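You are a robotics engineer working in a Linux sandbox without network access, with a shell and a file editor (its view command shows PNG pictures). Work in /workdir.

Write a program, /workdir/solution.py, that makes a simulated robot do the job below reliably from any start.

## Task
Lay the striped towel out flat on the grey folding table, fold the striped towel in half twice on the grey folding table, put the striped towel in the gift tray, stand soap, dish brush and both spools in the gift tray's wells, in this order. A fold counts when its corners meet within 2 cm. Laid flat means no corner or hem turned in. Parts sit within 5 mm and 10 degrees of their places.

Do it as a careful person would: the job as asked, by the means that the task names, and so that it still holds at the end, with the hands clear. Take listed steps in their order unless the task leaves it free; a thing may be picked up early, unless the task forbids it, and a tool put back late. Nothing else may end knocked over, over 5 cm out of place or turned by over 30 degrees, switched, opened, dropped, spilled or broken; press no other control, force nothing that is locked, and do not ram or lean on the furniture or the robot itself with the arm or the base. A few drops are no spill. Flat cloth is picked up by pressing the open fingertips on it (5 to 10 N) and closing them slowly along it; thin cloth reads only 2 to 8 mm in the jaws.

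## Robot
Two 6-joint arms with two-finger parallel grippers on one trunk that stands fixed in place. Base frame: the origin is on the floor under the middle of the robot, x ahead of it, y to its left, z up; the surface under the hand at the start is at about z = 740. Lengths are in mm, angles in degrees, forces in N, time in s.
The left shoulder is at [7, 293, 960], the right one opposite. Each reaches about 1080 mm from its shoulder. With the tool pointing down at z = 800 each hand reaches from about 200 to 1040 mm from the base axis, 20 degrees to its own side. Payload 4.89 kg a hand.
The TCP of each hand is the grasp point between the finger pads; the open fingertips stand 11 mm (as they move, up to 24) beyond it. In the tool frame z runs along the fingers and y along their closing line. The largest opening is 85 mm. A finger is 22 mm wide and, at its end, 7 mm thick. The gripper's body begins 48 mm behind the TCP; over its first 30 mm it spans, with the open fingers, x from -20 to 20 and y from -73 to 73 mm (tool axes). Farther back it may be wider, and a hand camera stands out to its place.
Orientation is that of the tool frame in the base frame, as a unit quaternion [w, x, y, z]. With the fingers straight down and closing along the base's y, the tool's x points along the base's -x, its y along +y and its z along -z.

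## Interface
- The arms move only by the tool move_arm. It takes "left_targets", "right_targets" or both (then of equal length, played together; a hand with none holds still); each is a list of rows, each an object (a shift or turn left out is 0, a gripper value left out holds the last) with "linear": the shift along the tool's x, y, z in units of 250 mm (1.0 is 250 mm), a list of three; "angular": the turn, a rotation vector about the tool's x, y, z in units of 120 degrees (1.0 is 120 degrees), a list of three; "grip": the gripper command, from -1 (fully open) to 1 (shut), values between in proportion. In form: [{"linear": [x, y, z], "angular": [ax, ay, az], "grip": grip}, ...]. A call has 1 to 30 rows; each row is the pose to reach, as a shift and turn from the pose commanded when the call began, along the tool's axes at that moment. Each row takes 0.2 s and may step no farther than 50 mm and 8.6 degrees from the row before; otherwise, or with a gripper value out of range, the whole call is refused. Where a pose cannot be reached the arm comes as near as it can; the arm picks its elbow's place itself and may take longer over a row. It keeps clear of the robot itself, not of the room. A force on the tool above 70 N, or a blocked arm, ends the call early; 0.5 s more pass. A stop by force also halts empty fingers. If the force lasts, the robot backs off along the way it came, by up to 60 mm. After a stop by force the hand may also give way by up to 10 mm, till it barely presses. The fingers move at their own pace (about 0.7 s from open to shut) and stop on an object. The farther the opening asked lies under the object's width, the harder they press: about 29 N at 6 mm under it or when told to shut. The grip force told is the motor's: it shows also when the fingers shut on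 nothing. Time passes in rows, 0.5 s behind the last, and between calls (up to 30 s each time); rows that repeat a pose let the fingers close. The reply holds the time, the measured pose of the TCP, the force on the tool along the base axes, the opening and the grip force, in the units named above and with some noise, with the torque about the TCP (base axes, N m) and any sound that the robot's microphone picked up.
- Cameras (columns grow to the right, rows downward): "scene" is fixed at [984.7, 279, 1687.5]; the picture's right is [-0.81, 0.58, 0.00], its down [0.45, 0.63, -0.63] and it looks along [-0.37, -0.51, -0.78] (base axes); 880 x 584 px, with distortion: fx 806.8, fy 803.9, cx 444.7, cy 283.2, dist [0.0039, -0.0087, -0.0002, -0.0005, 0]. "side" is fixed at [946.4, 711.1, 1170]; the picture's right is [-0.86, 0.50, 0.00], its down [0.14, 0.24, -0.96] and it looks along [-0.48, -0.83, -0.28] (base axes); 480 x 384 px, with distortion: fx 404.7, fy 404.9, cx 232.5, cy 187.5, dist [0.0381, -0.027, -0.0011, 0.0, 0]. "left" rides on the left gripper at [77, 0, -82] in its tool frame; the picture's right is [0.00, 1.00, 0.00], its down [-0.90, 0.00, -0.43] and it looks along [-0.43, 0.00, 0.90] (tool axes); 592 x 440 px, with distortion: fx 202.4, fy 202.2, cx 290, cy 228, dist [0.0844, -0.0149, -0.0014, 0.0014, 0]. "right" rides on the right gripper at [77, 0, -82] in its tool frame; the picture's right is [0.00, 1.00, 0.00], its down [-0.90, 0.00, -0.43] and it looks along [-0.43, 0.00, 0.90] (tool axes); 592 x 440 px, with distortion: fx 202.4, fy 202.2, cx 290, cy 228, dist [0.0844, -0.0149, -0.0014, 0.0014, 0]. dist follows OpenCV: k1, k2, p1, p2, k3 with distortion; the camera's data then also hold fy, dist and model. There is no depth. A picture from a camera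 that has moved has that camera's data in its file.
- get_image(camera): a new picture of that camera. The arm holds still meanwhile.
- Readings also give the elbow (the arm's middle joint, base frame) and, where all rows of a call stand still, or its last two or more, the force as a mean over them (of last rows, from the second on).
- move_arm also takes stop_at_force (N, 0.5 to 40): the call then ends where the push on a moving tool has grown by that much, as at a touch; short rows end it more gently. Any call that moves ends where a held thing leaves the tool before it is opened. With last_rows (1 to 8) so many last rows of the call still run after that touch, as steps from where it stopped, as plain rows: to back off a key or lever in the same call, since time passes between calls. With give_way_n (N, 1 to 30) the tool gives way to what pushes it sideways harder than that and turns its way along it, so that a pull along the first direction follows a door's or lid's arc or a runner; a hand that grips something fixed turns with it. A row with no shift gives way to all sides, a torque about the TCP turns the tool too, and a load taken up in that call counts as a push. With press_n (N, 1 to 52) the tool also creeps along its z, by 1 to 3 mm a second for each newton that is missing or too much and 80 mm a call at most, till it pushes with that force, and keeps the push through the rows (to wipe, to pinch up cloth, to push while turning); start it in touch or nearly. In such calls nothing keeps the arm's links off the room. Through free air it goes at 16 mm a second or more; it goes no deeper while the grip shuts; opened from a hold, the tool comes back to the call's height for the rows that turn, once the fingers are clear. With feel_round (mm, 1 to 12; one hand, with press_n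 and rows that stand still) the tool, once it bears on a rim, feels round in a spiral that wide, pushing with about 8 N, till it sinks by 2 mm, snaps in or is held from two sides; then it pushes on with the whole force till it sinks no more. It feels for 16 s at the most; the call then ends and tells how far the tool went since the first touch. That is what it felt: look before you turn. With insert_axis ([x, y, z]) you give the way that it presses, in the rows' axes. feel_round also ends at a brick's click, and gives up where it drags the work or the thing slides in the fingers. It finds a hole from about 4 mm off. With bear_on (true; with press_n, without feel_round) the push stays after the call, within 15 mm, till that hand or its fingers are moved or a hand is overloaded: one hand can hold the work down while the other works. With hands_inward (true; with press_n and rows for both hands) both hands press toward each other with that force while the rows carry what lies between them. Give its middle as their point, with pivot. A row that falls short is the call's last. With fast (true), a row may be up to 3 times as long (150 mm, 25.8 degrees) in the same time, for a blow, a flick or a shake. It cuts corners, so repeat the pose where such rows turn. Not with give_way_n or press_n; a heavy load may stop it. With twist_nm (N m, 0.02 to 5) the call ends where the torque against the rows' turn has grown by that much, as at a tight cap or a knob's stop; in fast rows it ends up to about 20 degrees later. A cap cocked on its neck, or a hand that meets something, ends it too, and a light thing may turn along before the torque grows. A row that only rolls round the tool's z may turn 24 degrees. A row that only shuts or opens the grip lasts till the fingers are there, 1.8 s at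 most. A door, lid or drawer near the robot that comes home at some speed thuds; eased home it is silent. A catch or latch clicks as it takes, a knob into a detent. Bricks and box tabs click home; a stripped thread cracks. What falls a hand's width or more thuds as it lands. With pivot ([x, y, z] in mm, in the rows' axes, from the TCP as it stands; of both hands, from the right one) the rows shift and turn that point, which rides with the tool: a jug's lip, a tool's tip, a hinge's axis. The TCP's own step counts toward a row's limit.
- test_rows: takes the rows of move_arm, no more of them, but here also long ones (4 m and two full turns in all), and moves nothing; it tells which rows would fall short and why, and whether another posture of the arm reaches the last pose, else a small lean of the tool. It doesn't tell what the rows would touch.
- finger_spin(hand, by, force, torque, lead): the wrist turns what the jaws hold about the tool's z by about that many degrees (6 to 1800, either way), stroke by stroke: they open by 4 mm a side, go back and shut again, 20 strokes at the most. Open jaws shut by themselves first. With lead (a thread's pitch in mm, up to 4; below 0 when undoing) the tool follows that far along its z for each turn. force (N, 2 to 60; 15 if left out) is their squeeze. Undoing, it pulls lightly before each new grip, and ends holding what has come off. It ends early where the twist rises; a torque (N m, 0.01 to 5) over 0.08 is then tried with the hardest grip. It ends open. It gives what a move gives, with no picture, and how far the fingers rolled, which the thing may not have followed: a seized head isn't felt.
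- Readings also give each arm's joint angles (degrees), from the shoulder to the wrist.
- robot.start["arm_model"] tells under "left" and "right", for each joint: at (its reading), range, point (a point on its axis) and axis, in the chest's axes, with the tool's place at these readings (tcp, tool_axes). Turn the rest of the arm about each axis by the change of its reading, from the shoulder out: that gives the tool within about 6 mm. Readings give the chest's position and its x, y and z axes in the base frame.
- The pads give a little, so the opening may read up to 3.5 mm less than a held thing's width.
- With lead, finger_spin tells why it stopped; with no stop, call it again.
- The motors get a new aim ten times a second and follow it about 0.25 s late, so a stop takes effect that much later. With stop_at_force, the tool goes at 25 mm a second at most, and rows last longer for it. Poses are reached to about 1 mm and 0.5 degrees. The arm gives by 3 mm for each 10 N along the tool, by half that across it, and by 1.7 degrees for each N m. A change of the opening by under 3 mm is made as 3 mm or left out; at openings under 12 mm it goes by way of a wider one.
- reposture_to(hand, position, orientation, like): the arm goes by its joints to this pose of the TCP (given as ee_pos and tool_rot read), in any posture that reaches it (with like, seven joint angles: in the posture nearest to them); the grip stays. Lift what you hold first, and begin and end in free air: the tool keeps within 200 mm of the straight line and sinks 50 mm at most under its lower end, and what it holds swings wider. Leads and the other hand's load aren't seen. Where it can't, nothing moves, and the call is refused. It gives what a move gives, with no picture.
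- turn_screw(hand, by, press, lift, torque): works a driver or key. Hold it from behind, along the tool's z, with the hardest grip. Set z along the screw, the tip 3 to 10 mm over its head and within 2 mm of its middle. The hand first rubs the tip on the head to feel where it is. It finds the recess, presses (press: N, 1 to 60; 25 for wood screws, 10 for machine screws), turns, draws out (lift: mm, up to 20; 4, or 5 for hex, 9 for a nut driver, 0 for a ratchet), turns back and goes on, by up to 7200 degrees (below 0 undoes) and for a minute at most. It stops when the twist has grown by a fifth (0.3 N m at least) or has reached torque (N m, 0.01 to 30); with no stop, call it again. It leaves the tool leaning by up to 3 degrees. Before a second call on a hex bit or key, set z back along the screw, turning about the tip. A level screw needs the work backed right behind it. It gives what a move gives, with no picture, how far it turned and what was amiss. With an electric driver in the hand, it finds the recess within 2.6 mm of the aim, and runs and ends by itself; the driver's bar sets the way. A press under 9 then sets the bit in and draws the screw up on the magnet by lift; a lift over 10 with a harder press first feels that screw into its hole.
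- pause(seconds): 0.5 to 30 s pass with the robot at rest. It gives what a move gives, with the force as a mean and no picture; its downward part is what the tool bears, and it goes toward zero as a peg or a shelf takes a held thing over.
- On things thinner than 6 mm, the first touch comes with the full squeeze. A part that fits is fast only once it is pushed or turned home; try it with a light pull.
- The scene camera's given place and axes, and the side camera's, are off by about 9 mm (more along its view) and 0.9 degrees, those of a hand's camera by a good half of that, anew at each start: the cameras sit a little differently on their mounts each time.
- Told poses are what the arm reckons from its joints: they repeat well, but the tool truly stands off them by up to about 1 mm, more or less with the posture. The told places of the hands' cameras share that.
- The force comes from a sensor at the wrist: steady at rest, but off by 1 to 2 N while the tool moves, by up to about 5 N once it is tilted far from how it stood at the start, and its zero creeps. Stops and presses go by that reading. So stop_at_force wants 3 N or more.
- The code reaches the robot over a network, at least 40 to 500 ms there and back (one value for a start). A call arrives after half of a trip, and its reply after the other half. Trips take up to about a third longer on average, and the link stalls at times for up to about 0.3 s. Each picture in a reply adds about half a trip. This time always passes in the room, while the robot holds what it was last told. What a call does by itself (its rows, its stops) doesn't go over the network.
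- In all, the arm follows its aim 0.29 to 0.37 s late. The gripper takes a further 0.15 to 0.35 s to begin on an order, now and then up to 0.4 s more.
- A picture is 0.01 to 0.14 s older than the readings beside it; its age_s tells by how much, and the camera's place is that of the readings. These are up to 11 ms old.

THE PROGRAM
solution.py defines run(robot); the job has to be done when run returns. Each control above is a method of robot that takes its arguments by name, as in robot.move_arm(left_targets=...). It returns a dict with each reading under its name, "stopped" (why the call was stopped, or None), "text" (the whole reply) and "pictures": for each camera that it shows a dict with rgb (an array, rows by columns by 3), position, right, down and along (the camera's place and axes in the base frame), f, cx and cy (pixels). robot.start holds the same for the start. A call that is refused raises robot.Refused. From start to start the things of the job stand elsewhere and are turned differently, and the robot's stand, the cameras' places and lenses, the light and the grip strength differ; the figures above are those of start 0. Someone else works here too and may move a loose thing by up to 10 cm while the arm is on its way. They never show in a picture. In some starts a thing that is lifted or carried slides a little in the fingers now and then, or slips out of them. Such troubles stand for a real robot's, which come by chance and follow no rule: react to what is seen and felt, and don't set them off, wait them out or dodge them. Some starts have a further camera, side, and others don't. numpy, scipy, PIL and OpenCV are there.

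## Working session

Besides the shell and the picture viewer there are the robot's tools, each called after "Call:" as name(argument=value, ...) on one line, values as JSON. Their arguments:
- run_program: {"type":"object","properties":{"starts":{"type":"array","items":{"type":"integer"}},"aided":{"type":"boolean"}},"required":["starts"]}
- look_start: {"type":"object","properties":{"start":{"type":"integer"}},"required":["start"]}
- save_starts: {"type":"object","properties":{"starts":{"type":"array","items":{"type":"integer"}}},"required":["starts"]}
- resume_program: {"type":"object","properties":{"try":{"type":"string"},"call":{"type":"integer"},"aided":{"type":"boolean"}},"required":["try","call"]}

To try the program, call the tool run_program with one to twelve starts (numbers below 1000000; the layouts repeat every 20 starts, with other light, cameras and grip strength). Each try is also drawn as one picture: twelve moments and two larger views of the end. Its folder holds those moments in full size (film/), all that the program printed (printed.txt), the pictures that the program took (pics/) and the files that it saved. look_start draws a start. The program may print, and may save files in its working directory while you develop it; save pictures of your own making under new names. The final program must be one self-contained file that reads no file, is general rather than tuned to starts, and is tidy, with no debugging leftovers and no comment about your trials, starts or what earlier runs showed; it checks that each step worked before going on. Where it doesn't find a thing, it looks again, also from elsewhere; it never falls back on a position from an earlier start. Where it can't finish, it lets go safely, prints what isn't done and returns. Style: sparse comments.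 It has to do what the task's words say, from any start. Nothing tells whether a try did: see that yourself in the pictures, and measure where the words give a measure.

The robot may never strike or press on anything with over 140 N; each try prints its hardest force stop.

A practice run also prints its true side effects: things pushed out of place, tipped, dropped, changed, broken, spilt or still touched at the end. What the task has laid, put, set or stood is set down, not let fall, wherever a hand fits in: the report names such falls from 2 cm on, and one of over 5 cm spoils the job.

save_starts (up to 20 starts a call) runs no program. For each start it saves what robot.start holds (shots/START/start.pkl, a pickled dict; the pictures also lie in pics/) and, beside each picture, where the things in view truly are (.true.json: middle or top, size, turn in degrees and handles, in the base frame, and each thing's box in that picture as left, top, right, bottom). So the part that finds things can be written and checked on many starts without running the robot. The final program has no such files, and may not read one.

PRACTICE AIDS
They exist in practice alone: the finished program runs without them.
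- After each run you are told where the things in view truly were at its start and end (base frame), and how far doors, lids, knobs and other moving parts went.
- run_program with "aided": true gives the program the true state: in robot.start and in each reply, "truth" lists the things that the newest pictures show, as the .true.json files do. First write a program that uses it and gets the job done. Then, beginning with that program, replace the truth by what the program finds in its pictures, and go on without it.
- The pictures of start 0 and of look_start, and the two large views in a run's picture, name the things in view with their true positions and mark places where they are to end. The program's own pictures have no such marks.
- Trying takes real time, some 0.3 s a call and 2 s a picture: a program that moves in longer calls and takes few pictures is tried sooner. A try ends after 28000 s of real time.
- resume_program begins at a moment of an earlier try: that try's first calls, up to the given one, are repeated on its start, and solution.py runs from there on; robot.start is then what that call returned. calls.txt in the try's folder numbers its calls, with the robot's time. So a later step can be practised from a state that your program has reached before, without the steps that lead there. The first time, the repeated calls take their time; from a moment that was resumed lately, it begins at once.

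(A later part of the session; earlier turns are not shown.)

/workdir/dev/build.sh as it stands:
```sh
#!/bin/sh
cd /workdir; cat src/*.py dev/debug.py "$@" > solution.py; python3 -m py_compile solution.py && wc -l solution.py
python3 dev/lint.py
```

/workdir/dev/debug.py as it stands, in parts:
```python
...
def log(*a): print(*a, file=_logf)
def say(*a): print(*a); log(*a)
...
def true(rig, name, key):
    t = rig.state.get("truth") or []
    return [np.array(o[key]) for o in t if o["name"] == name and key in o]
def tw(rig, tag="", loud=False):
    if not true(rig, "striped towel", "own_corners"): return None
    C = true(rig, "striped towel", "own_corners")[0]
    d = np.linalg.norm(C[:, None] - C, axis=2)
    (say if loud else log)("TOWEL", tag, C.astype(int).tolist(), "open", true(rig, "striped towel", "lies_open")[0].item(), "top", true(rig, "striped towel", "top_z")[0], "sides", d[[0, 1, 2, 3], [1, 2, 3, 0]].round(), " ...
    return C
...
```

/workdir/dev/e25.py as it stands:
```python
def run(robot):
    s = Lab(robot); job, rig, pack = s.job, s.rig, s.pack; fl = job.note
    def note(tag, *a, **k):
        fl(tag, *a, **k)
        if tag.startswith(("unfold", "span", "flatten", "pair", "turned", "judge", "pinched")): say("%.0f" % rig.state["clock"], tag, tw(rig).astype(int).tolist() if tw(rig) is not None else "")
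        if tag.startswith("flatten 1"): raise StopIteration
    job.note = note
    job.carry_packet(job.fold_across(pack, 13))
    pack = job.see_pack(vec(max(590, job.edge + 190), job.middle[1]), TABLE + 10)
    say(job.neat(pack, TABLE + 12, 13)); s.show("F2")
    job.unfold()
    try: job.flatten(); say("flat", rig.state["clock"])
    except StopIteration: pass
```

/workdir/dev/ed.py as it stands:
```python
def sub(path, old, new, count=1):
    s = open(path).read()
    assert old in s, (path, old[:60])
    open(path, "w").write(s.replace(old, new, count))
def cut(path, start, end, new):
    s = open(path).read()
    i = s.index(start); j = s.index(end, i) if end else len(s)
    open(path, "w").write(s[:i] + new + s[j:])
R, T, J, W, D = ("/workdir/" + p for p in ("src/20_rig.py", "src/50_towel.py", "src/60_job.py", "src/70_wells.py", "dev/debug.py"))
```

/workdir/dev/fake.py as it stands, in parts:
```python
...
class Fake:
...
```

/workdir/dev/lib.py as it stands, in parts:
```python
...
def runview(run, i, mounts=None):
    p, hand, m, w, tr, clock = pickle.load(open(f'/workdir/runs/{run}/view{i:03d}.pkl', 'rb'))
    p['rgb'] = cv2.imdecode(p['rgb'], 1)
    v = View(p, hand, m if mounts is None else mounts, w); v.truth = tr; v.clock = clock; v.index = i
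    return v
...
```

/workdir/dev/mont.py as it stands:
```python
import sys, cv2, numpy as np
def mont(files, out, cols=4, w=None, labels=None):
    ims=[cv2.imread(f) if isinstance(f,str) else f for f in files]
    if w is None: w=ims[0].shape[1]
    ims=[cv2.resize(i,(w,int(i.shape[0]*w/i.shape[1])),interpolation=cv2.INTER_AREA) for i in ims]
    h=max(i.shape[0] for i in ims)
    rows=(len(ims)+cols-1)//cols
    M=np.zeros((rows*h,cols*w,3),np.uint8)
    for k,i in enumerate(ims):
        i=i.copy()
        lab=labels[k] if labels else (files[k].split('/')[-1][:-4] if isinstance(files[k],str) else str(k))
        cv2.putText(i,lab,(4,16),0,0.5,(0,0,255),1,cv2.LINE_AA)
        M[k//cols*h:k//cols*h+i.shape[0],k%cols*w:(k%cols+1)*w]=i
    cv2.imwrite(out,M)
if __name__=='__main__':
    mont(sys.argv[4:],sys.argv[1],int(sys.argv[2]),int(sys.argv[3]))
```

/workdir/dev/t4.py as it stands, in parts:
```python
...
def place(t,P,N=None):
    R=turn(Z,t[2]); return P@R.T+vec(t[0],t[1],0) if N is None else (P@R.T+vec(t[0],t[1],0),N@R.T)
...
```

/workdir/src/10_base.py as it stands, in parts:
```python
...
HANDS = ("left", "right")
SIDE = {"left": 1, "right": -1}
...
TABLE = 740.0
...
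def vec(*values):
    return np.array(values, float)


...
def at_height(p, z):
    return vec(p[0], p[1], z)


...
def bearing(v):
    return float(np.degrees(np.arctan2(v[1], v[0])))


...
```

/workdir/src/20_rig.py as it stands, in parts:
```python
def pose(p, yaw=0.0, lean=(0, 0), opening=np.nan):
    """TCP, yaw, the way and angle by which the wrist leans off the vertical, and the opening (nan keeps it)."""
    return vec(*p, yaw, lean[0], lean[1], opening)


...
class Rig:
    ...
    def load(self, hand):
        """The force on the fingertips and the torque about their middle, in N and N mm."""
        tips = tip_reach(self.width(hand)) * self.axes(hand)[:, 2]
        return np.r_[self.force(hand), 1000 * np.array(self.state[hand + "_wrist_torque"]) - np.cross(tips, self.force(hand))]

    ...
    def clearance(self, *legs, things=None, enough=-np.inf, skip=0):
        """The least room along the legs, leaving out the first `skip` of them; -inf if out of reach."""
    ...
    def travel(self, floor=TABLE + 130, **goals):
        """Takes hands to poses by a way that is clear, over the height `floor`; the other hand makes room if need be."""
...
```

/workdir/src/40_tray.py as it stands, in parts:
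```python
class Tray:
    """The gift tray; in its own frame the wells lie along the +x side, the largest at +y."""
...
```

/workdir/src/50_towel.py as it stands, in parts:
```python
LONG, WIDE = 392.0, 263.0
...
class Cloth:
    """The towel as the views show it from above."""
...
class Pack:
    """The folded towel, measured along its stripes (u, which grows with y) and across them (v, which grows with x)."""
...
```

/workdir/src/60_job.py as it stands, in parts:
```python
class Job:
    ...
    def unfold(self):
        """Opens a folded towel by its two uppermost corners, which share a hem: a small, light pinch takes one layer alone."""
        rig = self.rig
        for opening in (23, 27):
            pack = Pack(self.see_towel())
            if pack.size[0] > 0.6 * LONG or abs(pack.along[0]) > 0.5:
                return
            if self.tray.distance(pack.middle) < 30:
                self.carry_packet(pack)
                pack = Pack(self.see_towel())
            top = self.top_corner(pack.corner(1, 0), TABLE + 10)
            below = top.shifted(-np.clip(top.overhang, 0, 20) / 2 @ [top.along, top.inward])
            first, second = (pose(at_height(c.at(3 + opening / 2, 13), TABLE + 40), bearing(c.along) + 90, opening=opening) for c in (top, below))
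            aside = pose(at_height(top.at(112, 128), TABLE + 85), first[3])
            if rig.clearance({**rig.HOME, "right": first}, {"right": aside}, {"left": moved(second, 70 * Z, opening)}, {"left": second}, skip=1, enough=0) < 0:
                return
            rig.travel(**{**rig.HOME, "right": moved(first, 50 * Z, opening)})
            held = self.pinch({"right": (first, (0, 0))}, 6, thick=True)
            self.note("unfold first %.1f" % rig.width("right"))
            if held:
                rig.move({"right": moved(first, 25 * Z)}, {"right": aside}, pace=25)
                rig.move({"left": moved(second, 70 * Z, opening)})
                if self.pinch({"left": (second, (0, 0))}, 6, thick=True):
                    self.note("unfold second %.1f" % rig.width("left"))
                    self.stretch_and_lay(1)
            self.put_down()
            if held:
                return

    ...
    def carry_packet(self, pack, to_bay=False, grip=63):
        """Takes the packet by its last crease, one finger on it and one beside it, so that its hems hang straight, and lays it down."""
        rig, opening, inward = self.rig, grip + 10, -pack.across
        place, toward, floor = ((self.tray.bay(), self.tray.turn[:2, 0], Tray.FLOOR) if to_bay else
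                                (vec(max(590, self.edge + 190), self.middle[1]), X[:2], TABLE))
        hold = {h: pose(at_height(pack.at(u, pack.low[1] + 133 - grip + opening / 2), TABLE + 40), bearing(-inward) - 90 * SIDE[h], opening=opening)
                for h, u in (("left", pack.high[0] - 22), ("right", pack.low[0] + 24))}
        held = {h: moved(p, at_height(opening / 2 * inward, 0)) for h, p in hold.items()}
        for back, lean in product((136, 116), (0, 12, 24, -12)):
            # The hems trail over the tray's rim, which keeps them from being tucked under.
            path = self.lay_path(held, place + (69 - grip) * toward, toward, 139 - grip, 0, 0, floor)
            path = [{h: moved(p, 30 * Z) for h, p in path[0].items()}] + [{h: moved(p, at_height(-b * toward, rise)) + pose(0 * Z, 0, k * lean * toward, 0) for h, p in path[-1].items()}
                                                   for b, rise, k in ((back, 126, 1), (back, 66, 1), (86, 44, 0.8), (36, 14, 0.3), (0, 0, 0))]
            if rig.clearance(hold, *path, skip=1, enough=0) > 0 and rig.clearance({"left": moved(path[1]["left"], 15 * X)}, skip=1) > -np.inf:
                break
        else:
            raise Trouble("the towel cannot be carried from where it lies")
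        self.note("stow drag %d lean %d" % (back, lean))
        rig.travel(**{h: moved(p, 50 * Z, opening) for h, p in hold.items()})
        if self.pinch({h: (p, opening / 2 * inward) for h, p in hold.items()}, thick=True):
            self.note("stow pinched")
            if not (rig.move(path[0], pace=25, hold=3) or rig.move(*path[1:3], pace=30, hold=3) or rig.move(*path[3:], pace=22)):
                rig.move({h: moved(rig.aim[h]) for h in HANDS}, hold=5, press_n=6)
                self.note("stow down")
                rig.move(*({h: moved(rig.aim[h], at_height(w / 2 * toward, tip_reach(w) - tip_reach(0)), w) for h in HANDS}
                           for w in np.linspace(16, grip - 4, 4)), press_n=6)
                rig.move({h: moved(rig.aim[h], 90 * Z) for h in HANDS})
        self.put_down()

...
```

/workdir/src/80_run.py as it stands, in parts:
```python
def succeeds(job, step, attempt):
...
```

```bash
cd /workdir; cat dev/lib.py | cut -c1-200; cat > dev/t26.py <<'E'
exec(open('/workdir/dev/lib.py').read()); exec(open('/workdir/dev/fake.py').read())
import json, sys
class FP:
    along=vec(0,1); across=vec(1,0)
    def __init__(s,lo,hi): s.low,s.high=lo,hi
    def at(s,u,v): return Pack.at(s,u,v)
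for n in map(int,sys.argv[1:]):
    T=json.load(open(f'/workdir/shots/{n}/pics/000_scene.true.json'))['things']
    tb=next(t for t in T if 'table' in t['name'])['top']; 
    job=Job(Fake(n)); rig=job.rig
    job.tray=Tray(tb[0]-146,tb[1]-365,0); job.edge=tb[0]-350; rig.wall=tb[1]-695; rig.back=job.edge+690
    job.middle=vec(np.clip(560,job.edge+200,job.edge+330), job.tray.place[1]+126+LONG/2+65)
    rig.travel(**rig.HOME); y=job.middle[1]
    print(n,tb[:2],job.middle,[(x,[round(rig.clearance({h:pose((x,y+SIDE[h]*75,z),-90*SIDE[h],opening=w) for h in HANDS},skip=1)) for z,w in ((780,73),(905,0))]) for x in range(400,760,50)])
E
python3 dev/t26.py 11 7 13 2>&1 | cut -c1-400
```

```text
import json, glob, sys, time, os, pickle
for _f in sorted(glob.glob('/workdir/src/*.py')): exec(compile(open(_f).read(), _f, 'exec'))
np.set_printoptions(suppress=True, precision=1, linewidth=200)
sys.path.insert(0, '/workdir/dev')
from mont import mont
def loadpic(path):
    c = json.load(open(path[:-4] + ".json"))
    c["rgb"] = cv2.imread(path)[:, :, ::-1].copy()
    return c
def loadview(path, mounts, opening=85.0):
    return View(loadpic(path), 'left' if 'left' in os.path.basename(path) else 'right', mounts, opening)
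import functools
@functools.cache
def truth(n):
    return json.load(open(f'/workdir/shots/{n%20}/pics/000_scene.true.json'))['things']
def thing(n, name, key):
    return [np.array(t[key]) for t in truth(n) if t['name'] == name and key in t]
def runview(run, i, mounts=None):
    p, hand, m, w, tr, clock = pickle.load(open(f'/workdir/runs/{run}/view{i:03d}.pkl', 'rb'))
    p['rgb'] = cv2.imdecode(p['rgb'], 1)
    v = View(p, hand, m if mounts is None else mounts, w); v.truth = tr; v.clock = clock; v.index = i
    return v
def runviews(run, mounts=None):
    return [runview(run, i, mounts) for i in range(len(glob.glob(f'/workdir/runs/{run}/view*.pkl')))]
def bgr(im): return np.ascontiguousarray(im[:, :, ::-1])
def px(g, xy): return tuple(np.round(g.cell(xy))[::-1].astype(int).tolist())
def drawcloth(v,c,C=None,corners=None,minscore=0.6):
    g=c.grid; vs=v if isinstance(v,list) else [v]
    im=np.zeros((*g.shape,3),np.uint8); best=np.zeros(g.shape); P=g.points(742)
    for v in vs:
        t,s=v.sample(v.rgb,P); near=s/np.linalg.norm(P-v.pose()[0],axis=2); im[near>best]=t[near>best]; best=np.maximum(best,near)
    im=bgr(im)
    cs,_=cv2.findContours(np.uint8(c.mask),cv2.RETR_LIST,cv2.CHAIN_APPROX_NONE); cv2.drawContours(im,cs,-1,(0,255,0),1)
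    if C is not None:
        for k,p in enumerate(C): cv2.circle(im,px(g,p),4,(0,0,255),1); cv2.putText(im,str(k),tuple(np.add(px(g,p),(5,-3)).tolist()),0,0.35,(0,0,255))
    for k in corners or []:
        if k.score>minscore:
            col=(255,0,255) if k.hem else (0,140,255)
            cv2.line(im,px(g,k.xy),px(g,k.at(34,0)),col,2); cv2.line(im,px(g,k.xy),px(g,k.at(0,54)),col,1)
            cv2.putText(im,'%.0f'%(k.score*100),px(g,k.at(-22,-22)),0,0.45,(0,0,0),1,cv2.LINE_AA)
    return im
11 [688.0, 103.0] [560. 125.] [(400, [6, 6]), (450, [6, 6]), (500, [6, 6]), (550, [6, 6]), (600, [6, 6]), (650, [6, 6]), (700, [6, 6]), (750, [6, 6])]
7 [638.0, 53.0] [560.  75.] [(400, [6, 6]), (450, [6, 6]), (500, [6, 6]), (550, [6, 6]), (600, [6, 6]), (650, [6, 6]), (700, [6, 6]), (750, [6, 6])]
13 [738.0, 3.0] [588.  25.] [(400, [6, 7]), (450, [7, 6]), (500, [6, 6]), (550, [6, 6]), (600, [6, 6]), (650, [6, 6]), (700, [6, 6]), (750, [6, 6])]
```

```bash
cd /workdir; cat > /tmp/e.py <<'E'
exec(open('/workdir/dev/ed.py').read())
sub(J, '''        hold = {h: pose(at_height(pack.at(u, pack.low[1] + 133 - grip + opening / 2), TABLE + 40), bearing(-inward) - 90 * SIDE[h], opening=opening)
                for h, u in (("left", pack.high[0] - 22), ("right", pack.low[0] + 24))}
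''', '''        spots = {h: pack.at(pack.low[0] + pack.size[0] / 2 + 76 * SIDE[h], pack.low[1] + 133 - grip + opening / 2) for h in HANDS}
        hold = {h: pose(at_height(p, TABLE + 40), bearing(-inward) - 90 * SIDE[h], opening=opening) for h, p in spots.items()}
''')
E
python3 /tmp/e.py; python3 - <<'E'
exec(open('/workdir/dev/lib.py').read())
v=runview('074_start51',6)
c=Cloth([v],vec(497,130),220,None,1,TABLE+13); p=Pack(c); print(p.size,p.low,p.along)
E
sh dev/build.sh dev/x2.py dev/e25.py
```

```text
[189.  101.6] [ 23.4 440.5] [-0.  1.]
1823 solution.py
```

Call:
resume_program(try="044_start51", call=98, aided=true)

```text
start 51: the program ran to its end; ended at 399 s after 121 calls; force stops 0; side effects: none; picture: runs/075_start51/film.png
truly, at the start (base frame, mm): striped towel middle [518.0, 6.0, 762.0], its own corners [[488.0, 132.0, 741.0], [568.0, 45.0, 741.0], [446.0, -28.0, 750.0], [547.0, 80.0, 774.0]], 25% lying open; grey folding table top [688.0, 103.0, 740.0], turned -90.0 degrees; gift tray top [508.0, -262.0, 745.0], turned -90.0 degrees; round soap middle [736.0, -474.0, 757.0], turned -164.0 degrees; dish brush middle [517.0, -532.0, 771.0], turned -169.0 degrees; yarn spool middle [383.0, -456.0, 765.0], turned 178.0 degrees; yarn spool middle [502.0, -453.0, 765.0], turned -135.0 degrees; gift tray middle [542.0, -262.0, 752.0], turned -90.0 degrees
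truly, at the end (base frame, mm): striped towel middle [544.0, 88.0, 742.0], its own corners [[674.0, 285.0, 741.0], [670.0, -113.0, 744.0], [408.0, -105.0, 741.0], [410.0, 285.0, 743.0]], 97% lying open; grey folding table top [688.0, 103.0, 740.0], turned -90.0 degrees; gift tray top [508.0, -262.0, 745.0], turned -90.0 degrees; round soap middle [736.0, -474.0, 757.0], turned -164.0 degrees; dish brush middle [517.0, -532.0, 771.0], turned -169.0 degrees; yarn spool middle [383.0, -456.0, 765.0], turned 178.0 degrees; yarn spool middle [502.0, -453.0, 765.0], turned -135.0 degrees; gift tray middle [542.0, -262.0, 752.0], turned -90.0 degrees; yellow baby jumper middle [878.0, 479.0, 765.0], its own corners (two of the hem, then the upper outer ends) [[837.0, 550.0, 742.0], [944.0, 368.0, 745.0], [929.0, 508.0, 744.0], [921.0, 507.0, 741.0]], the middle of its top edge [915.0, 535.0, 755.0], 21% lying open
truly, parts that move: right window handle turns from 0 (shut) to 90 (open) degrees: 0 at the start, 0 to 0 on the way, 0 at the end
216 pinched [4.3, 3.7] [[434, 229, 747], [439, 229, 743], [673, 227, 740], [665, 228, 741]]
231 turned landing [[-8.0, 0.95], [-7.0, 0.96]] [[433, 227, 747], [438, 229, 743], [483, 226, 750], [473, 226, 762]]
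264 judge 0.92 size [193.  116.3] overhang [1.4 9.1] [[512, 225, 745], [518, 224, 742], [519, 220, 755], [507, 218, 744]]
True
F2        [[-2,3,3],[4,2,0],[5,-2,13],[-7,-4,2]] xy 13 3d 16 top 22 w 85.2 85.2
279 unfold first 0.0 [[513, 225, 742], [519, 223, 741], [521, 221, 744], [507, 220, 743]]
297 unfold first 1.9 [[513, 218, 745], [518, 217, 742], [519, 192, 744], [508, 214, 745]]
314 unfold second 8.4 [[520, 217, 742], [524, 216, 741], [640, 105, 799], [517, 215, 746]]
322 span 338 [[572, 310, 801], [660, -34, 828], [551, -46, 1020], [556, 312, 1013]]
341 flatten 0 0.95 [[679, 296, 741], [679, -96, 744], [434, -95, 751], [421, 284, 741]]
flat 398.4
```

```bash
cd /workdir; sed -i 's/for opening in (23, 27):/for opening in (27, 30):/' src/60_job.py; cat > dev/e22.py <<'E'
def spread_now(rig):
    C = tw(rig)
    if C is None: return "-"
    d = C[:, None] - C
    return "xy %.0f 3d %.0f" % (np.linalg.norm(d[..., :2], axis=2).max(), np.linalg.norm(d, axis=2).max())
def run(robot):
    job = Job(robot); rig = job.rig; fl = job.note; t0 = time.time()
    def note(tag, *a, **kw):
        if tag.startswith("flatten") and (rig.state["clock"] > CAP or time.time() - t0 > REAL): raise StopIteration
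        fl(tag, *a, **kw)
        if tag.startswith("judge"): say("%.0f" % rig.state["clock"], spread_now(rig))
    job.note = note
    succeeds(job, job.survey_room, 0)
    with open("job.pkl", "wb") as f: pickle.dump((job.tray.place, rig.mounts, rig.wall, job.edge, job.middle, rig.aim), f)
    try:
        for attempt in range(9):
            ok = succeeds(job, job.place_towel, min(attempt, 1))
            if ok: say("OK")
            if rig.state["clock"] > CAP - 120 or time.time() - t0 > REAL - 300: break
    except StopIteration: say("time cap")
CAP, REAL = 750, 1900
E
sh dev/build.sh dev/e22.py
```

```text
1688 solution.py
```

Call:
run_program(starts=[200,201,202,203,204,205,206,207,208,209,210,211], aided=true)

```text
start 200: the program ran to its end; ended at 960 s after 459 calls; force stops 0; side effects: none; picture: runs/076_start200/film.png
truly, at the start (base frame, mm): striped towel middle [558.0, -14.0, 760.0], its own corners [[542.0, 93.0, 741.0], [626.0, -5.0, 741.0], [462.0, -39.0, 741.0], [627.0, 32.0, 744.0]], 19% lying open; grey folding table top [688.0, 53.0, 740.0], turned -90.0 degrees; gift tray top [508.0, -312.0, 745.0], turned -90.0 degrees; round soap middle [530.0, -500.0, 757.0], turned -119.0 degrees; dish brush middle [845.0, -483.0, 771.0], turned 74.0 degrees; yarn spool middle [667.0, -540.0, 765.0], turned -45.0 degrees; yarn spool middle [865.0, -356.0, 765.0], turned -21.0 degrees; gift tray middle [542.0, -312.0, 752.0], turned -90.0 degrees
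truly, at the end (base frame, mm): striped towel middle [502.0, -311.0, 750.0], its own corners [[450.0, -215.0, 757.0], [437.0, -216.0, 752.0], [438.0, -215.0, 747.0], [439.0, -218.0, 746.0]], 26% lying open; grey folding table top [688.0, 53.0, 740.0], turned -90.0 degrees; gift tray top [508.0, -312.0, 745.0], turned -90.0 degrees; round soap middle [530.0, -500.0, 757.0], turned -119.0 degrees; dish brush middle [845.0, -483.0, 771.0], turned 74.0 degrees; yarn spool middle [667.0, -540.0, 765.0], turned -45.0 degrees; yarn spool middle [865.0, -356.0, 765.0], turned -21.0 degrees; gift tray middle [542.0, -312.0, 752.0], turned -90.0 degrees
truly, parts that move: right window handle turns from 0 (shut) to 90 (open) degrees: 0 at the start, 0 to 0 on the way, 0 at the end
329 xy 12 3d 13
371 xy 13 3d 14
OK
918 xy 12 3d 16
960 xy 13 3d 16
OK

start 201: the program ran to its end; ended at 750 s after 385 calls; force stops 0; side effects: none; picture: runs/076_start201/film.png
truly, at the start (base frame, mm): striped towel middle [583.0, 37.0, 765.0], its own corners [[544.0, 165.0, 741.0], [637.0, 73.0, 741.0], [491.0, -15.0, 760.0], [664.0, 56.0, 741.0]], 21% lying open; grey folding table top [738.0, 103.0, 740.0], turned -90.0 degrees; gift tray top [558.0, -262.0, 745.0], turned -90.0 degrees; round soap middle [782.0, -384.0, 757.0], turned -3.0 degrees; dish brush middle [697.0, -489.0, 771.0], turned 167.0 degrees; yarn spool middle [510.0, -518.0, 765.0], turned 41.0 degrees; yarn spool middle [568.0, -479.0, 765.0], turned 11.0 degrees; gift tray middle [592.0, -262.0, 752.0], turned -90.0 degrees
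truly, at the end (base frame, mm): striped towel middle [619.0, 130.0, 744.0], its own corners [[760.0, 221.0, 741.0], [740.0, 227.0, 741.0], [477.0, 208.0, 746.0], [498.0, 226.0, 742.0]], 50% lying open; grey folding table top [738.0, 103.0, 740.0], turned -90.0 degrees; gift tray top [558.0, -262.0, 745.0], turned -90.0 degrees; round soap middle [782.0, -384.0, 757.0], turned -3.0 degrees; dish brush middle [697.0, -489.0, 771.0], turned 167.0 degrees; yarn spool middle [510.0, -518.0, 765.0], turned 41.0 degrees; yarn spool middle [568.0, -479.0, 765.0], turned 11.0 degrees; gift tray middle [592.0, -262.0, 752.0], turned -90.0 degrees
288 xy 16 3d 17
325 xy 15 3d 16
Setback: the towel does not lie neatly in the tray.
Setback: the corners do not meet after the first fold.
Setback: the corners do not meet after the first fold.

start 202: the program ran to its end; ended at 707 s after 301 calls; force stops 0; side effects: none; picture: runs/076_start202/film.png
truly, at the start (base frame, mm): striped towel middle [537.0, 15.0, 762.0], its own corners [[460.0, 127.0, 741.0], [566.0, 61.0, 741.0], [478.0, -38.0, 756.0], [626.0, 54.0, 742.0]], 22% lying open; grey folding table top [688.0, 53.0, 740.0], turned -90.0 degrees; gift tray top [508.0, -312.0, 745.0], turned -90.0 degrees; round soap middle [749.0, -568.0, 757.0], turned 105.0 degrees; dish brush middle [601.0, -586.0, 771.0], turned -84.0 degrees; yarn spool middle [527.0, -500.0, 765.0], turned -33.0 degrees; yarn spool middle [894.0, -323.0, 765.0], turned -30.0 degrees; gift tray middle [542.0, -312.0, 752.0], turned -90.0 degrees
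truly, at the end (base frame, mm): striped towel middle [640.0, 37.0, 748.0], its own corners [[608.0, 46.0, 741.0], [514.0, -100.0, 757.0], [695.0, -123.0, 747.0], [695.0, 263.0, 741.0]], 41% lying open; grey folding table top [688.0, 53.0, 740.0], turned -90.0 degrees; gift tray top [508.0, -312.0, 745.0], turned -90.0 degrees; round soap middle [749.0, -568.0, 757.0], turned 105.0 degrees; dish brush middle [601.0, -586.0, 771.0], turned -84.0 degrees; yarn spool middle [527.0, -500.0, 765.0], turned -33.0 degrees; yarn spool middle [894.0, -323.0, 765.0], turned -30.0 degrees; gift tray middle [542.0, -312.0, 752.0], turned -90.0 degrees; yellow baby jumper middle [878.0, 429.0, 765.0], its own corners (two of the hem, then the upper outer ends) [[836.0, 500.0, 742.0], [943.0, 319.0, 745.0], [929.0, 458.0, 744.0], [920.0, 457.0, 741.0]], the middle of its top edge [915.0, 486.0, 755.0], 21% lying open
time cap

start 203: the program ran to its end; ended at 757 s after 397 calls; force stops 0; side effects: none; picture: runs/076_start203/film.png
truly, at the start (base frame, mm): striped towel middle [665.0, 1.0, 764.0], its own corners [[622.0, 120.0, 741.0], [712.0, 42.0, 741.0], [582.0, -105.0, 763.0], [713.0, 42.0, 743.0]], 25% lying open; grey folding table top [788.0, 103.0, 740.0], turned -90.0 degrees; gift tray top [608.0, -262.0, 745.0], turned -90.0 degrees; round soap middle [809.0, -458.0, 757.0], turned 72.0 degrees; dish brush middle [586.0, -489.0, 771.0], turned -163.0 degrees; yarn spool middle [506.0, -483.0, 765.0], turned -162.0 degrees; yarn spool middle [728.0, -487.0, 765.0], turned -148.0 degrees; gift tray middle [642.0, -262.0, 752.0], turned -90.0 degrees
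truly, at the end (base frame, mm): striped towel middle [632.0, 123.0, 743.0], its own corners [[764.0, 317.0, 741.0], [703.0, 6.0, 741.0], [503.0, -78.0, 741.0], [505.0, 316.0, 743.0]], 95% lying open; grey folding table top [788.0, 103.0, 740.0], turned -90.0 degrees; gift tray top [608.0, -262.0, 745.0], turned -90.0 degrees; round soap middle [809.0, -458.0, 757.0], turned 72.0 degrees; dish brush middle [586.0, -489.0, 771.0], turned -163.0 degrees; yarn spool middle [506.0, -483.0, 765.0], turned -162.0 degrees; yarn spool middle [728.0, -487.0, 765.0], turned -148.0 degrees; gift tray middle [642.0, -262.0, 752.0], turned -90.0 degrees
truly, parts that move: right window handle turns from 0 (shut) to 90 (open) degrees: 0 at the start, 0 to 0 on the way, 0 at the end
382 xy 44 3d 47
Setback: the towel's corners do not meet.
time cap

start 204: the program ran to its end; ended at 754 s after 385 calls; force stops 0; side effects: none; picture: runs/076_start204/film.png
truly, at the start (base frame, mm): striped towel middle [488.0, 21.0, 760.0], its own corners [[451.0, 143.0, 741.0], [535.0, 72.0, 741.0], [397.0, -31.0, 762.0], [589.0, 65.0, 741.0]], 27% lying open; grey folding table top [688.0, 103.0, 740.0], turned -90.0 degrees; gift tray top [508.0, -262.0, 745.0], turned -90.0 degrees; round soap middle [761.0, -429.0, 757.0], turned 94.0 degrees; dish brush middle [665.0, -501.0, 771.0], turned 72.0 degrees; yarn spool middle [390.0, -474.0, 765.0], turned 177.0 degrees; yarn spool middle [509.0, -494.0, 765.0], turned 98.0 degrees; gift tray middle [542.0, -262.0, 752.0], turned -90.0 degrees
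truly, at the end (base frame, mm): striped towel middle [475.0, 175.0, 745.0], its own corners [[443.0, -59.0, 745.0], [620.0, 226.0, 741.0], [438.0, 395.0, 768.0], [566.0, 114.0, 741.0]], 53% lying open; grey folding table top [688.0, 103.0, 740.0], turned -90.0 degrees; gift tray top [508.0, -262.0, 745.0], turned -90.0 degrees; round soap middle [761.0, -429.0, 757.0], turned 94.0 degrees; dish brush middle [665.0, -501.0, 771.0], turned 72.0 degrees; yarn spool middle [390.0, -474.0, 765.0], turned 177.0 degrees; yarn spool middle [509.0, -494.0, 765.0], turned 98.0 degrees; gift tray middle [542.0, -262.0, 752.0], turned -90.0 degrees; yellow baby jumper middle [878.0, 479.0, 765.0], its own corners (two of the hem, then the upper outer ends) [[836.0, 550.0, 742.0], [943.0, 369.0, 745.0], [929.0, 508.0, 744.0], [920.0, 507.0, 741.0]], the middle of its top edge [915.0, 536.0, 755.0], 21% lying open
316 xy 16 3d 17
355 xy 14 3d 14
OK
time cap

start 205: the program ran to its end; ended at 812 s after 374 calls; force stops 0; side effects: none; picture: runs/076_start205/film.png
truly, at the start (base frame, mm): striped towel middle [613.0, 53.0, 764.0], its own corners [[554.0, 149.0, 741.0], [664.0, 82.0, 741.0], [523.0, -2.0, 741.0], [615.0, 147.0, 763.0]], 19% lying open; grey folding table top [738.0, 103.0, 740.0], turned -90.0 degrees; gift tray top [558.0, -262.0, 745.0], turned -90.0 degrees; round soap middle [822.0, -435.0, 757.0], turned 140.0 degrees; dish brush middle [583.0, -441.0, 771.0], turned -10.0 degrees; yarn spool middle [517.0, -545.0, 765.0], turned -147.0 degrees; yarn spool middle [750.0, -428.0, 765.0], turned -102.0 degrees; gift tray middle [592.0, -262.0, 752.0], turned -90.0 degrees
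truly, at the end (base frame, mm): striped towel middle [499.0, 132.0, 749.0], its own corners [[488.0, 236.0, 745.0], [468.0, -58.0, 749.0], [606.0, -15.0, 748.0], [463.0, 272.0, 743.0]], 40% lying open; grey folding table top [738.0, 103.0, 740.0], turned -90.0 degrees; gift tray top [558.0, -262.0, 745.0], turned -90.0 degrees; round soap middle [822.0, -435.0, 757.0], turned 140.0 degrees; dish brush middle [583.0, -441.0, 771.0], turned -10.0 degrees; yarn spool middle [517.0, -545.0, 765.0], turned -147.0 degrees; yarn spool middle [750.0, -428.0, 765.0], turned -102.0 degrees; gift tray middle [592.0, -262.0, 752.0], turned -90.0 degrees
286 xy 114 3d 114
Setback: the towel's corners do not meet.
time cap

start 206: the program ran to its end; ended at 739 s after 355 calls; force stops 0; side effects: none; picture: runs/076_start206/film.png
truly, at the start (base frame, mm): striped towel middle [473.0, 77.0, 766.0], its own corners [[435.0, 194.0, 741.0], [527.0, 121.0, 741.0], [378.0, -21.0, 753.0], [488.0, 140.0, 786.0]], 21% lying open; grey folding table top [688.0, 103.0, 740.0], turned -90.0 degrees; gift tray top [508.0, -262.0, 745.0], turned -90.0 degrees; round soap middle [685.0, -524.0, 757.0], turned 175.0 degrees; dish brush middle [557.0, -495.0, 771.0], turned 165.0 degrees; yarn spool middle [425.0, -516.0, 765.0], turned 87.0 degrees; yarn spool middle [372.0, -435.0, 765.0], turned -117.0 degrees; gift tray middle [542.0, -262.0, 752.0], turned -90.0 degrees
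truly, at the end (base frame, mm): striped towel middle [502.0, -261.0, 753.0], its own corners [[453.0, -159.0, 749.0], [455.0, -162.0, 746.0], [466.0, -162.0, 760.0], [454.0, -167.0, 760.0]], 21% lying open; grey folding table top [688.0, 103.0, 740.0], turned -90.0 degrees; gift tray top [508.0, -262.0, 745.0], turned -90.0 degrees; round soap middle [685.0, -524.0, 757.0], turned 175.0 degrees; dish brush middle [557.0, -495.0, 771.0], turned 165.0 degrees; yarn spool middle [425.0, -516.0, 765.0], turned 87.0 degrees; yarn spool middle [372.0, -435.0, 765.0], turned -117.0 degrees; gift tray middle [542.0, -262.0, 752.0], turned -90.0 degrees
337 xy 104 3d 104
378 xy 108 3d 108
OK
697 xy 13 3d 19
736 xy 13 3d 18
Setback: the towel does not lie neatly in the tray.

start 207: the program ran to its end; ended at 885 s after 463 calls; force stops 0; side effects: none; picture: runs/076_start207/film.png
truly, at the start (base frame, mm): striped towel middle [447.0, 17.0, 761.0], its own corners [[352.0, 93.0, 741.0], [469.0, 75.0, 741.0], [401.0, -38.0, 755.0], [473.0, 103.0, 742.0]], 24% lying open; grey folding table top [638.0, 53.0, 740.0], turned -90.0 degrees; gift tray top [458.0, -312.0, 745.0], turned -90.0 degrees; round soap middle [598.0, -587.0, 757.0], turned -42.0 degrees; dish brush middle [496.0, -564.0, 771.0], turned 122.0 degrees; yarn spool middle [387.0, -500.0, 765.0], turned -5.0 degrees; yarn spool middle [768.0, -408.0, 765.0], turned 103.0 degrees; gift tray middle [492.0, -312.0, 752.0], turned -90.0 degrees
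truly, at the end (base frame, mm): striped towel middle [451.0, -318.0, 755.0], its own corners [[389.0, -217.0, 748.0], [388.0, -221.0, 749.0], [389.0, -222.0, 755.0], [492.0, -313.0, 746.0]], 22% lying open; grey folding table top [638.0, 53.0, 740.0], turned -90.0 degrees; gift tray top [458.0, -312.0, 745.0], turned -90.0 degrees; round soap middle [598.0, -587.0, 757.0], turned -42.0 degrees; dish brush middle [496.0, -564.0, 771.0], turned 122.0 degrees; yarn spool middle [387.0, -500.0, 765.0], turned -5.0 degrees; yarn spool middle [768.0, -408.0, 765.0], turned 103.0 degrees; gift tray middle [492.0, -312.0, 752.0], turned -90.0 degrees
398 xy 113 3d 113
Setback: the towel's corners do not meet.
845 xy 153 3d 154
884 xy 141 3d 141
OK

start 208: the program ran to its end; ended at 801 s after 425 calls; force stops 0; side effects: none; picture: runs/076_start208/film.png
truly, at the start (base frame, mm): striped towel middle [596.0, 103.0, 760.0], its own corners [[502.0, 185.0, 741.0], [617.0, 165.0, 741.0], [560.0, 25.0, 741.0], [629.0, 169.0, 742.0]], 25% lying open; grey folding table top [738.0, 103.0, 740.0], turned -90.0 degrees; gift tray top [558.0, -262.0, 745.0], turned -90.0 degrees; round soap middle [700.0, -461.0, 757.0], turned 89.0 degrees; dish brush middle [625.0, -488.0, 771.0], turned 24.0 degrees; yarn spool middle [537.0, -507.0, 765.0], turned 150.0 degrees; yarn spool middle [459.0, -421.0, 765.0], turned 4.0 degrees; gift tray middle [592.0, -262.0, 752.0], turned -90.0 degrees
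truly, at the end (base frame, mm): striped towel middle [496.0, 191.0, 745.0], its own corners [[469.0, 418.0, 741.0], [579.0, 128.0, 741.0], [476.0, -51.0, 744.0], [600.0, 276.0, 745.0]], 51% lying open; grey folding table top [738.0, 103.0, 740.0], turned -90.0 degrees; gift tray top [558.0, -262.0, 745.0], turned -90.0 degrees; round soap middle [700.0, -461.0, 757.0], turned 89.0 degrees; dish brush middle [625.0, -488.0, 771.0], turned 24.0 degrees; yarn spool middle [537.0, -507.0, 765.0], turned 150.0 degrees; yarn spool middle [459.0, -421.0, 765.0], turned 4.0 degrees; folded baby jumper middle [574.0, 655.0, 802.0], turned -90.0 degrees; folded baby jumper middle [574.0, 651.0, 777.0], turned -89.0 degrees; gift tray middle [592.0, -262.0, 752.0], turned -90.0 degrees; folded baby jumper middle [578.0, 655.0, 752.0], turned -91.0 degrees
478 xy 27 3d 32
Setback: the towel's corners do not meet.
time cap

start 209: the program ran to its end; ended at 778 s after 386 calls; force stops 0; side effects: none; picture: runs/076_start209/film.png
truly, at the start (base frame, mm): striped towel middle [579.0, -20.0, 762.0], its own corners [[502.0, 84.0, 741.0], [603.0, 45.0, 741.0], [506.0, -117.0, 747.0], [662.0, 24.0, 741.0]], 23% lying open; grey folding table top [738.0, 103.0, 740.0], turned -90.0 degrees; gift tray top [558.0, -262.0, 745.0], turned -90.0 degrees; round soap middle [860.0, -472.0, 757.0], turned 157.0 degrees; dish brush middle [774.0, -472.0, 771.0], turned 66.0 degrees; yarn spool middle [621.0, -457.0, 765.0], turned -164.0 degrees; yarn spool middle [426.0, -507.0, 765.0], turned -87.0 degrees; gift tray middle [592.0, -262.0, 752.0], turned -90.0 degrees
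truly, at the end (base frame, mm): striped towel middle [590.0, 103.0, 744.0], its own corners [[722.0, -34.0, 746.0], [707.0, 271.0, 741.0], [463.0, 294.0, 747.0], [534.0, -19.0, 741.0]], 81% lying open; grey folding table top [738.0, 103.0, 740.0], turned -90.0 degrees; gift tray top [558.0, -262.0, 745.0], turned -90.0 degrees; round soap middle [860.0, -472.0, 757.0], turned 157.0 degrees; dish brush middle [774.0, -472.0, 771.0], turned 66.0 degrees; yarn spool middle [621.0, -457.0, 765.0], turned -164.0 degrees; yarn spool middle [426.0, -507.0, 765.0], turned -87.0 degrees; gift tray middle [592.0, -262.0, 752.0], turned -90.0 degrees
443 xy 127 3d 127
486 xy 123 3d 123
OK
time cap

start 210: the program ran to its end; ended at 848 s after 431 calls; force stops 0; side effects: none; picture: runs/076_start210/film.png
truly, at the start (base frame, mm): striped towel middle [679.0, 23.0, 763.0], its own corners [[588.0, 102.0, 741.0], [705.0, 79.0, 741.0], [634.0, -40.0, 750.0], [679.0, 105.0, 749.0]], 24% lying open; grey folding table top [788.0, 103.0, 740.0], turned -90.0 degrees; gift tray top [608.0, -262.0, 745.0], turned -90.0 degrees; round soap middle [721.0, -455.0, 757.0], turned -1.0 degrees; dish brush middle [634.0, -451.0, 771.0], turned 141.0 degrees; yarn spool middle [475.0, -424.0, 765.0], turned 78.0 degrees; yarn spool middle [817.0, -415.0, 765.0], turned 93.0 degrees; gift tray middle [642.0, -262.0, 752.0], turned -90.0 degrees
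truly, at the end (base frame, mm): striped towel middle [626.0, 119.0, 750.0], its own corners [[568.0, 217.0, 747.0], [659.0, 100.0, 744.0], [569.0, 198.0, 741.0], [583.0, 232.0, 741.0]], 22% lying open; grey folding table top [788.0, 103.0, 740.0], turned -90.0 degrees; gift tray top [608.0, -262.0, 745.0], turned -90.0 degrees; round soap middle [721.0, -455.0, 757.0], turned -1.0 degrees; dish brush middle [634.0, -451.0, 771.0], turned 141.0 degrees; yarn spool middle [475.0, -424.0, 765.0], turned 78.0 degrees; yarn spool middle [817.0, -415.0, 765.0], turned 93.0 degrees; gift tray middle [642.0, -262.0, 752.0], turned -90.0 degrees
truly, parts that move: right window handle turns from 0 (shut) to 90 (open) degrees: 0 at the start, 0 to 0 on the way, 0 at the end
843 xy 152 3d 152
Setback: the towel's corners do not meet.

start 211: the program ran to its end; ended at 744 s after 397 calls; force stops 0; side effects: none; picture: runs/076_start211/film.png
truly, at the start (base frame, mm): striped towel middle [518.0, 6.0, 762.0], its own corners [[488.0, 132.0, 741.0], [568.0, 45.0, 741.0], [446.0, -28.0, 750.0], [547.0, 80.0, 774.0]], 25% lying open; grey folding table top [688.0, 103.0, 740.0], turned -90.0 degrees; gift tray top [508.0, -262.0, 745.0], turned -90.0 degrees; round soap middle [736.0, -474.0, 757.0], turned -164.0 degrees; dish brush middle [518.0, -532.0, 771.0], turned -169.0 degrees; yarn spool middle [383.0, -456.0, 765.0], turned 178.0 degrees; yarn spool middle [502.0, -453.0, 765.0], turned -135.0 degrees; gift tray middle [542.0, -262.0, 752.0], turned -90.0 degrees
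truly, at the end (base frame, mm): striped towel middle [588.0, 179.0, 758.0], its own corners [[535.0, 235.0, 751.0], [537.0, 105.0, 751.0], [545.0, 203.0, 766.0], [536.0, 220.0, 753.0]], 20% lying open; grey folding table top [688.0, 103.0, 740.0], turned -90.0 degrees; gift tray top [508.0, -262.0, 745.0], turned -90.0 degrees; round soap middle [736.0, -474.0, 757.0], turned -164.0 degrees; dish brush middle [518.0, -532.0, 771.0], turned -169.0 degrees; yarn spool middle [383.0, -456.0, 765.0], turned 178.0 degrees; yarn spool middle [502.0, -453.0, 765.0], turned -135.0 degrees; gift tray middle [542.0, -262.0, 752.0], turned -90.0 degrees; folded baby jumper middle [523.0, 655.0, 802.0], turned -90.0 degrees; folded baby jumper middle [524.0, 651.0, 777.0], turned -89.0 degrees; folded baby jumper middle [528.0, 655.0, 752.0], turned -91.0 degrees
362 xy 20 3d 23
400 xy 20 3d 25
OK
617 xy 40 3d 43
Setback: the towel's corners do not meet.
Setback: a move ended early (fell short).
```

```bash
cd /workdir; cat > dev/f5.py <<'E'
import re,sys,glob,numpy as np
sq=lambda a:str(np.asarray(a).tolist()).replace(' ','')
for d in sorted(sum([glob.glob('/workdir/runs/%s_*'%r) for r in sys.argv[1:]],[])):
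    L=open(d+'/log.txt').read().split('\n'); o=None
    for i,l in enumerate(L):
        m=re.match(r'TOWEL (\d+)s (.*?) (\[\[\d+, -?\d+, \d+\].*?\]\]) open',l)
        if not m: continue
        t,tag,C=int(m[1]),m[2],np.array(eval(m[3]))
        tag=re.sub(r'\.0(?!\d)|\.(?=[ \]])','',re.sub(r'\s+',' ',tag))
        if tag.startswith('fold1'):
            k=np.argsort(C[:,0]); n,f=[sorted(p,key=lambda i:-C[i,2]) for p in (k[:2],k[2:])]; o=n+f[::-1]; F=C[o]
            print('\n'+d[-3:],t,'F1',tag.split('under')[1].replace(' ',''),'true',sq((F[1]-F[0])[:2]),sq((F[2]-F[3])[:2]),end=' ')
        elif tag.startswith('pinched'): print('P',tag[8:].replace(' ',''),sq((C[o]-F)[[0,2,3],0]),end=' ')
        elif tag.startswith('flight'): print('fl',tag[7:].split('lean')[0].replace(' ',''),'zB',C[o[2],2]-740,end=' ')
        elif tag.startswith('turned'): print('\n      land',tag[15:].replace(' ',''),sq(C[o[1:]]-np.r_[C[o[0],:2],740]),end=' ')
        elif tag.startswith('judge'): print('\n      ',tag[6:].replace('size ','').replace('overhang ',''),sq(C[o[1:]]-np.r_[C[o[0],:2],740]),end=' ')
        elif tag.startswith(('bay',)): print(tag,end=' ')
E
python3 dev/f5.py 076 | cut -c1-200
```

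```text
200 267 F1 [[6,2],[4,-2]] true [3,-3] [4,-1] P [4.8,3.1] [7,-21,-19] fl [4.3,3.1] zB 73 
      land [[-6,0.97],[-4,0.97]] [[3,-2,1],[52,-6,11],[37,-7,28]] 
       0.96 [192.9 116.6] [1.8 9.5] [[8,-4,1],[10,-5,9],[-2,-5,5]] 
       0.94 [194 109.6] [1.9 9.3] [[10,-3,6],[11,-4,15],[-2,-6,11]] bay depth 9 
200 857 F1 [[5,4],[0,-4]] true [1,-3] [6,4] P [6,4.1] [8,-20,-15] fl [4.8,3.6] zB 68 
      land [[1,0.97],[-2,0.96]] [[1,-3,1],[56,-3,12],[39,-3,30]] 
       0.96 [194 122.5] [ 0.6 13.4] [[3,-2,1],[11,-1,14],[-1,-1,6]] 
       0.94 [194.3 121.5] [-0.5 14.6] [[1,-3,6],[12,0,17],[-1,-1,12]] bay depth 13 
201 229 F1 [[8,-1],[5,1]] true [2,-3] [2,-2] P [7.6,4.8] [10,-19,-17] fl [4.4,4.8] zB 71 
      land [[-3,0.94],[-8,0.94]] [[2,-4,2],[58,-2,13],[50,-2,20]] 
       0.97 [196.9 118 ] [ 0 10.9] [[2,-6,2],[13,5,9],[0,1,6]] 
       none [197.2 99 ] [[1,-5,6],[11,6,13],[-1,0,11]] 
201 500 F1 [[-64,-14],[-26,14]] true [-16,-34] [19,-1] 
201 744 F1 [[-58,-19],[-34,19]] true [21,18] [20,-6] 
203 324 F1 [[1,-2],[5,2]] true [-3,-4] [-3,-5] P [4.1,3.7] [10,-27,-30] fl [3.7,3.7] zB 84 
      land [[6,0.91],[-7,0.94]] [[-5,-5,1],[38,-5,18],[40,0,24]] 
       0.86 [203.5 126.7] [ 0.8 30 ] [[-9,-8,2],[34,-1,20],[1,2,7]] 
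204 262 F1 [[5,-2],[-0,2]] true [1,-1] [0,-4] P [7.7,6.7] [9,-27,-18] fl [4,6.7] zB 84 
      land [[-3,0.95],[-4,0.94]] [[0,0,1],[47,-4,17],[56,-3,17]] 
       0.96 [195 114.7] [ 0.2 10.9] [[1,-2,1],[1,-4,12],[16,2,7]] 
       0.92 [195.8 111.9] [-0.3 10.3] [[1,-1,6],[1,-4,16],[14,1,12]] bay depth 18 
205 230 F1 [[5,2],[-1,-2]] true [4,6] [-3,-2] P [3.2,2.9] [7,-24,-26] fl [2.9,2.5] zB 1 
      land [[-6,0.97],[-7,0.82]] [[5,6,2],[208,-94,1],[55,8,9]] 
       0.85 [199.2 116.4] [ 1.2 23.8] [[5,1,5],[24,-111,1],[58,-5,10]] 
206 278 F1 [[4,3],[-7,-3]] true [5,1] [8,2] P [2.9,3.2] [6,0,-14] fl [2.9,3.2] zB 1 
      land [[-9,0.84],[-4,0.92]] [[3,-1,1],[165,-77,1],[45,-5,21]] 
       0.94 [190.4 115.7] [ 1 -1] [[3,0,1],[77,-70,1],[2,-3,4]] 
       0.93 [191.9 116.3] [ 0.9 -1.5] [[3,-1,6],[85,-67,9],[2,-3,9]] bay depth 13 
206 628 F1 [[5,6],[-7,-6]] true [6,-1] [9,-2] P [0.4,3.6] [3,0,-1] P [4.4,3.6] [8,-29,-31] fl [4.4,3.2] zB 72 
      land [[-5,0.96],[-6,0.95]] [[6,-1,1],[57,-8,16],[2,-6,17]] 
       0.87 [191.7 114.9] [ 0.3 11.4] [[6,-1,1],[12,-4,18],[2,-5,14]] 
       none [192.5 99.8] [[2,-3,6],[13,-3,20],[1,-8,20]] 
207 335 F1 [[6,2],[-1,-2]] true [-2,-8] [-2,-4] P [3.2,3.2] [9,-22,-26] fl [2.5,2.9] zB 1 
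      land [[-3,0.98],[-5,0.86]] [[-3,-6,1],[198,-101,1],[46,4,13]] 
       0.84 [200.1 123.7] [ 2.5 21.5] [[-2,2,1],[35,-105,1],[49,-3,9]] 
207 785 F1 [[0,-4],[4,4]] true [-5,0] [0,-7] P [2.9,4.8] [7,-17,-30] fl [2.9,4.4] zB 6 
      land [[-7,0.91],[-7,0.94]] [[-3,1,4],[165,-101,7],[47,6,17]] 
       0.96 [194.6 128.5] [ 0.6 -1 ] [[-4,-1,3],[109,-100,1],[-2,6,7]] 
       0.92 [192.3 121.9] [ 3.1 -2.1] [[1,4,8],[104,-92,6],[1,-1,15]] bay depth 12 
208 419 F1 [[0,-6],[6,6]] true [-8,-7] [-5,-3] P [9.6,4.3] [7,-22,-26] fl [9.2,4.3] zB 82 
      land [[5,0.93],[1,0.93]] [[-8,-6,1],[16,-10,26],[-8,-4,12]] 
       0.75 [195.2 122.9] [ 0.3 20.4] [[1,-2,1],[26,-5,21],[-1,-5,11]] 
209 380 F1 [[0,7],[2,-7]] true [-2,-3] [3,-5] P [2.9,3.6] [6,-24,-25] fl [2.9,3.6] zB 1 
      land [[-5,0.81],[-2,0.94]] [[-2,-3,2],[160,-102,1],[46,0,17]] 
       0.94 [195 116.6] [0 1.7] [[-1,-2,2],[79,-96,1],[-2,2,5]] 
       0.96 [194.8 117.4] [0.8 1.1] [[0,0,6],[69,-99,6],[-1,2,10]] bay depth 14 
210 784 F1 [[-2,-3],[-10,3]] true [9,35] [-21,-62] P [2.8,4.3] [10,6,-20] fl [2.8,3.2] zB 1 
      land [[-9,0.96],[-2,0.91]] [[13,35,1],[122,-95,13],[45,18,16]] 
       0.73 [207.7 123.8] [26.2 2.5] [[14,34,1],[90,-98,4],[-1,19,7]] 
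211 308 F1 [[1,-2],[-1,2]] true [5,-2] [1,-8] P [4,7.2] [10,-28,-26] fl [3.6,3.6] zB 82 
      land [[6,0.97],[-7,0.94]] [[4,-2,2],[24,-5,21],[4,1,16]] 
       0.82 [192.9 117.5] [ 0.8 10.3] [[4,0,2],[20,-1,19],[7,1,19]] 
       0.82 [191.9 117.8] [ 1.2 10.1] [[2,-2,6],[19,-5,24],[6,-2,22]] bay depth 16 
211 568 F1 [[1,-3],[-9,3]] true [-9,-5] [-6,2] P [9.5,3.2] [6,-24,-29] fl [9.2,2.3] zB 82 
      land [[14,0.87],[20,0.68]] [[-8,-5,1],[24,-21,22],[27,-3,28]] 
       none [202.3 132.4] [[-13,-9,5],[27,-12,21],[2,-7,15]] 
```

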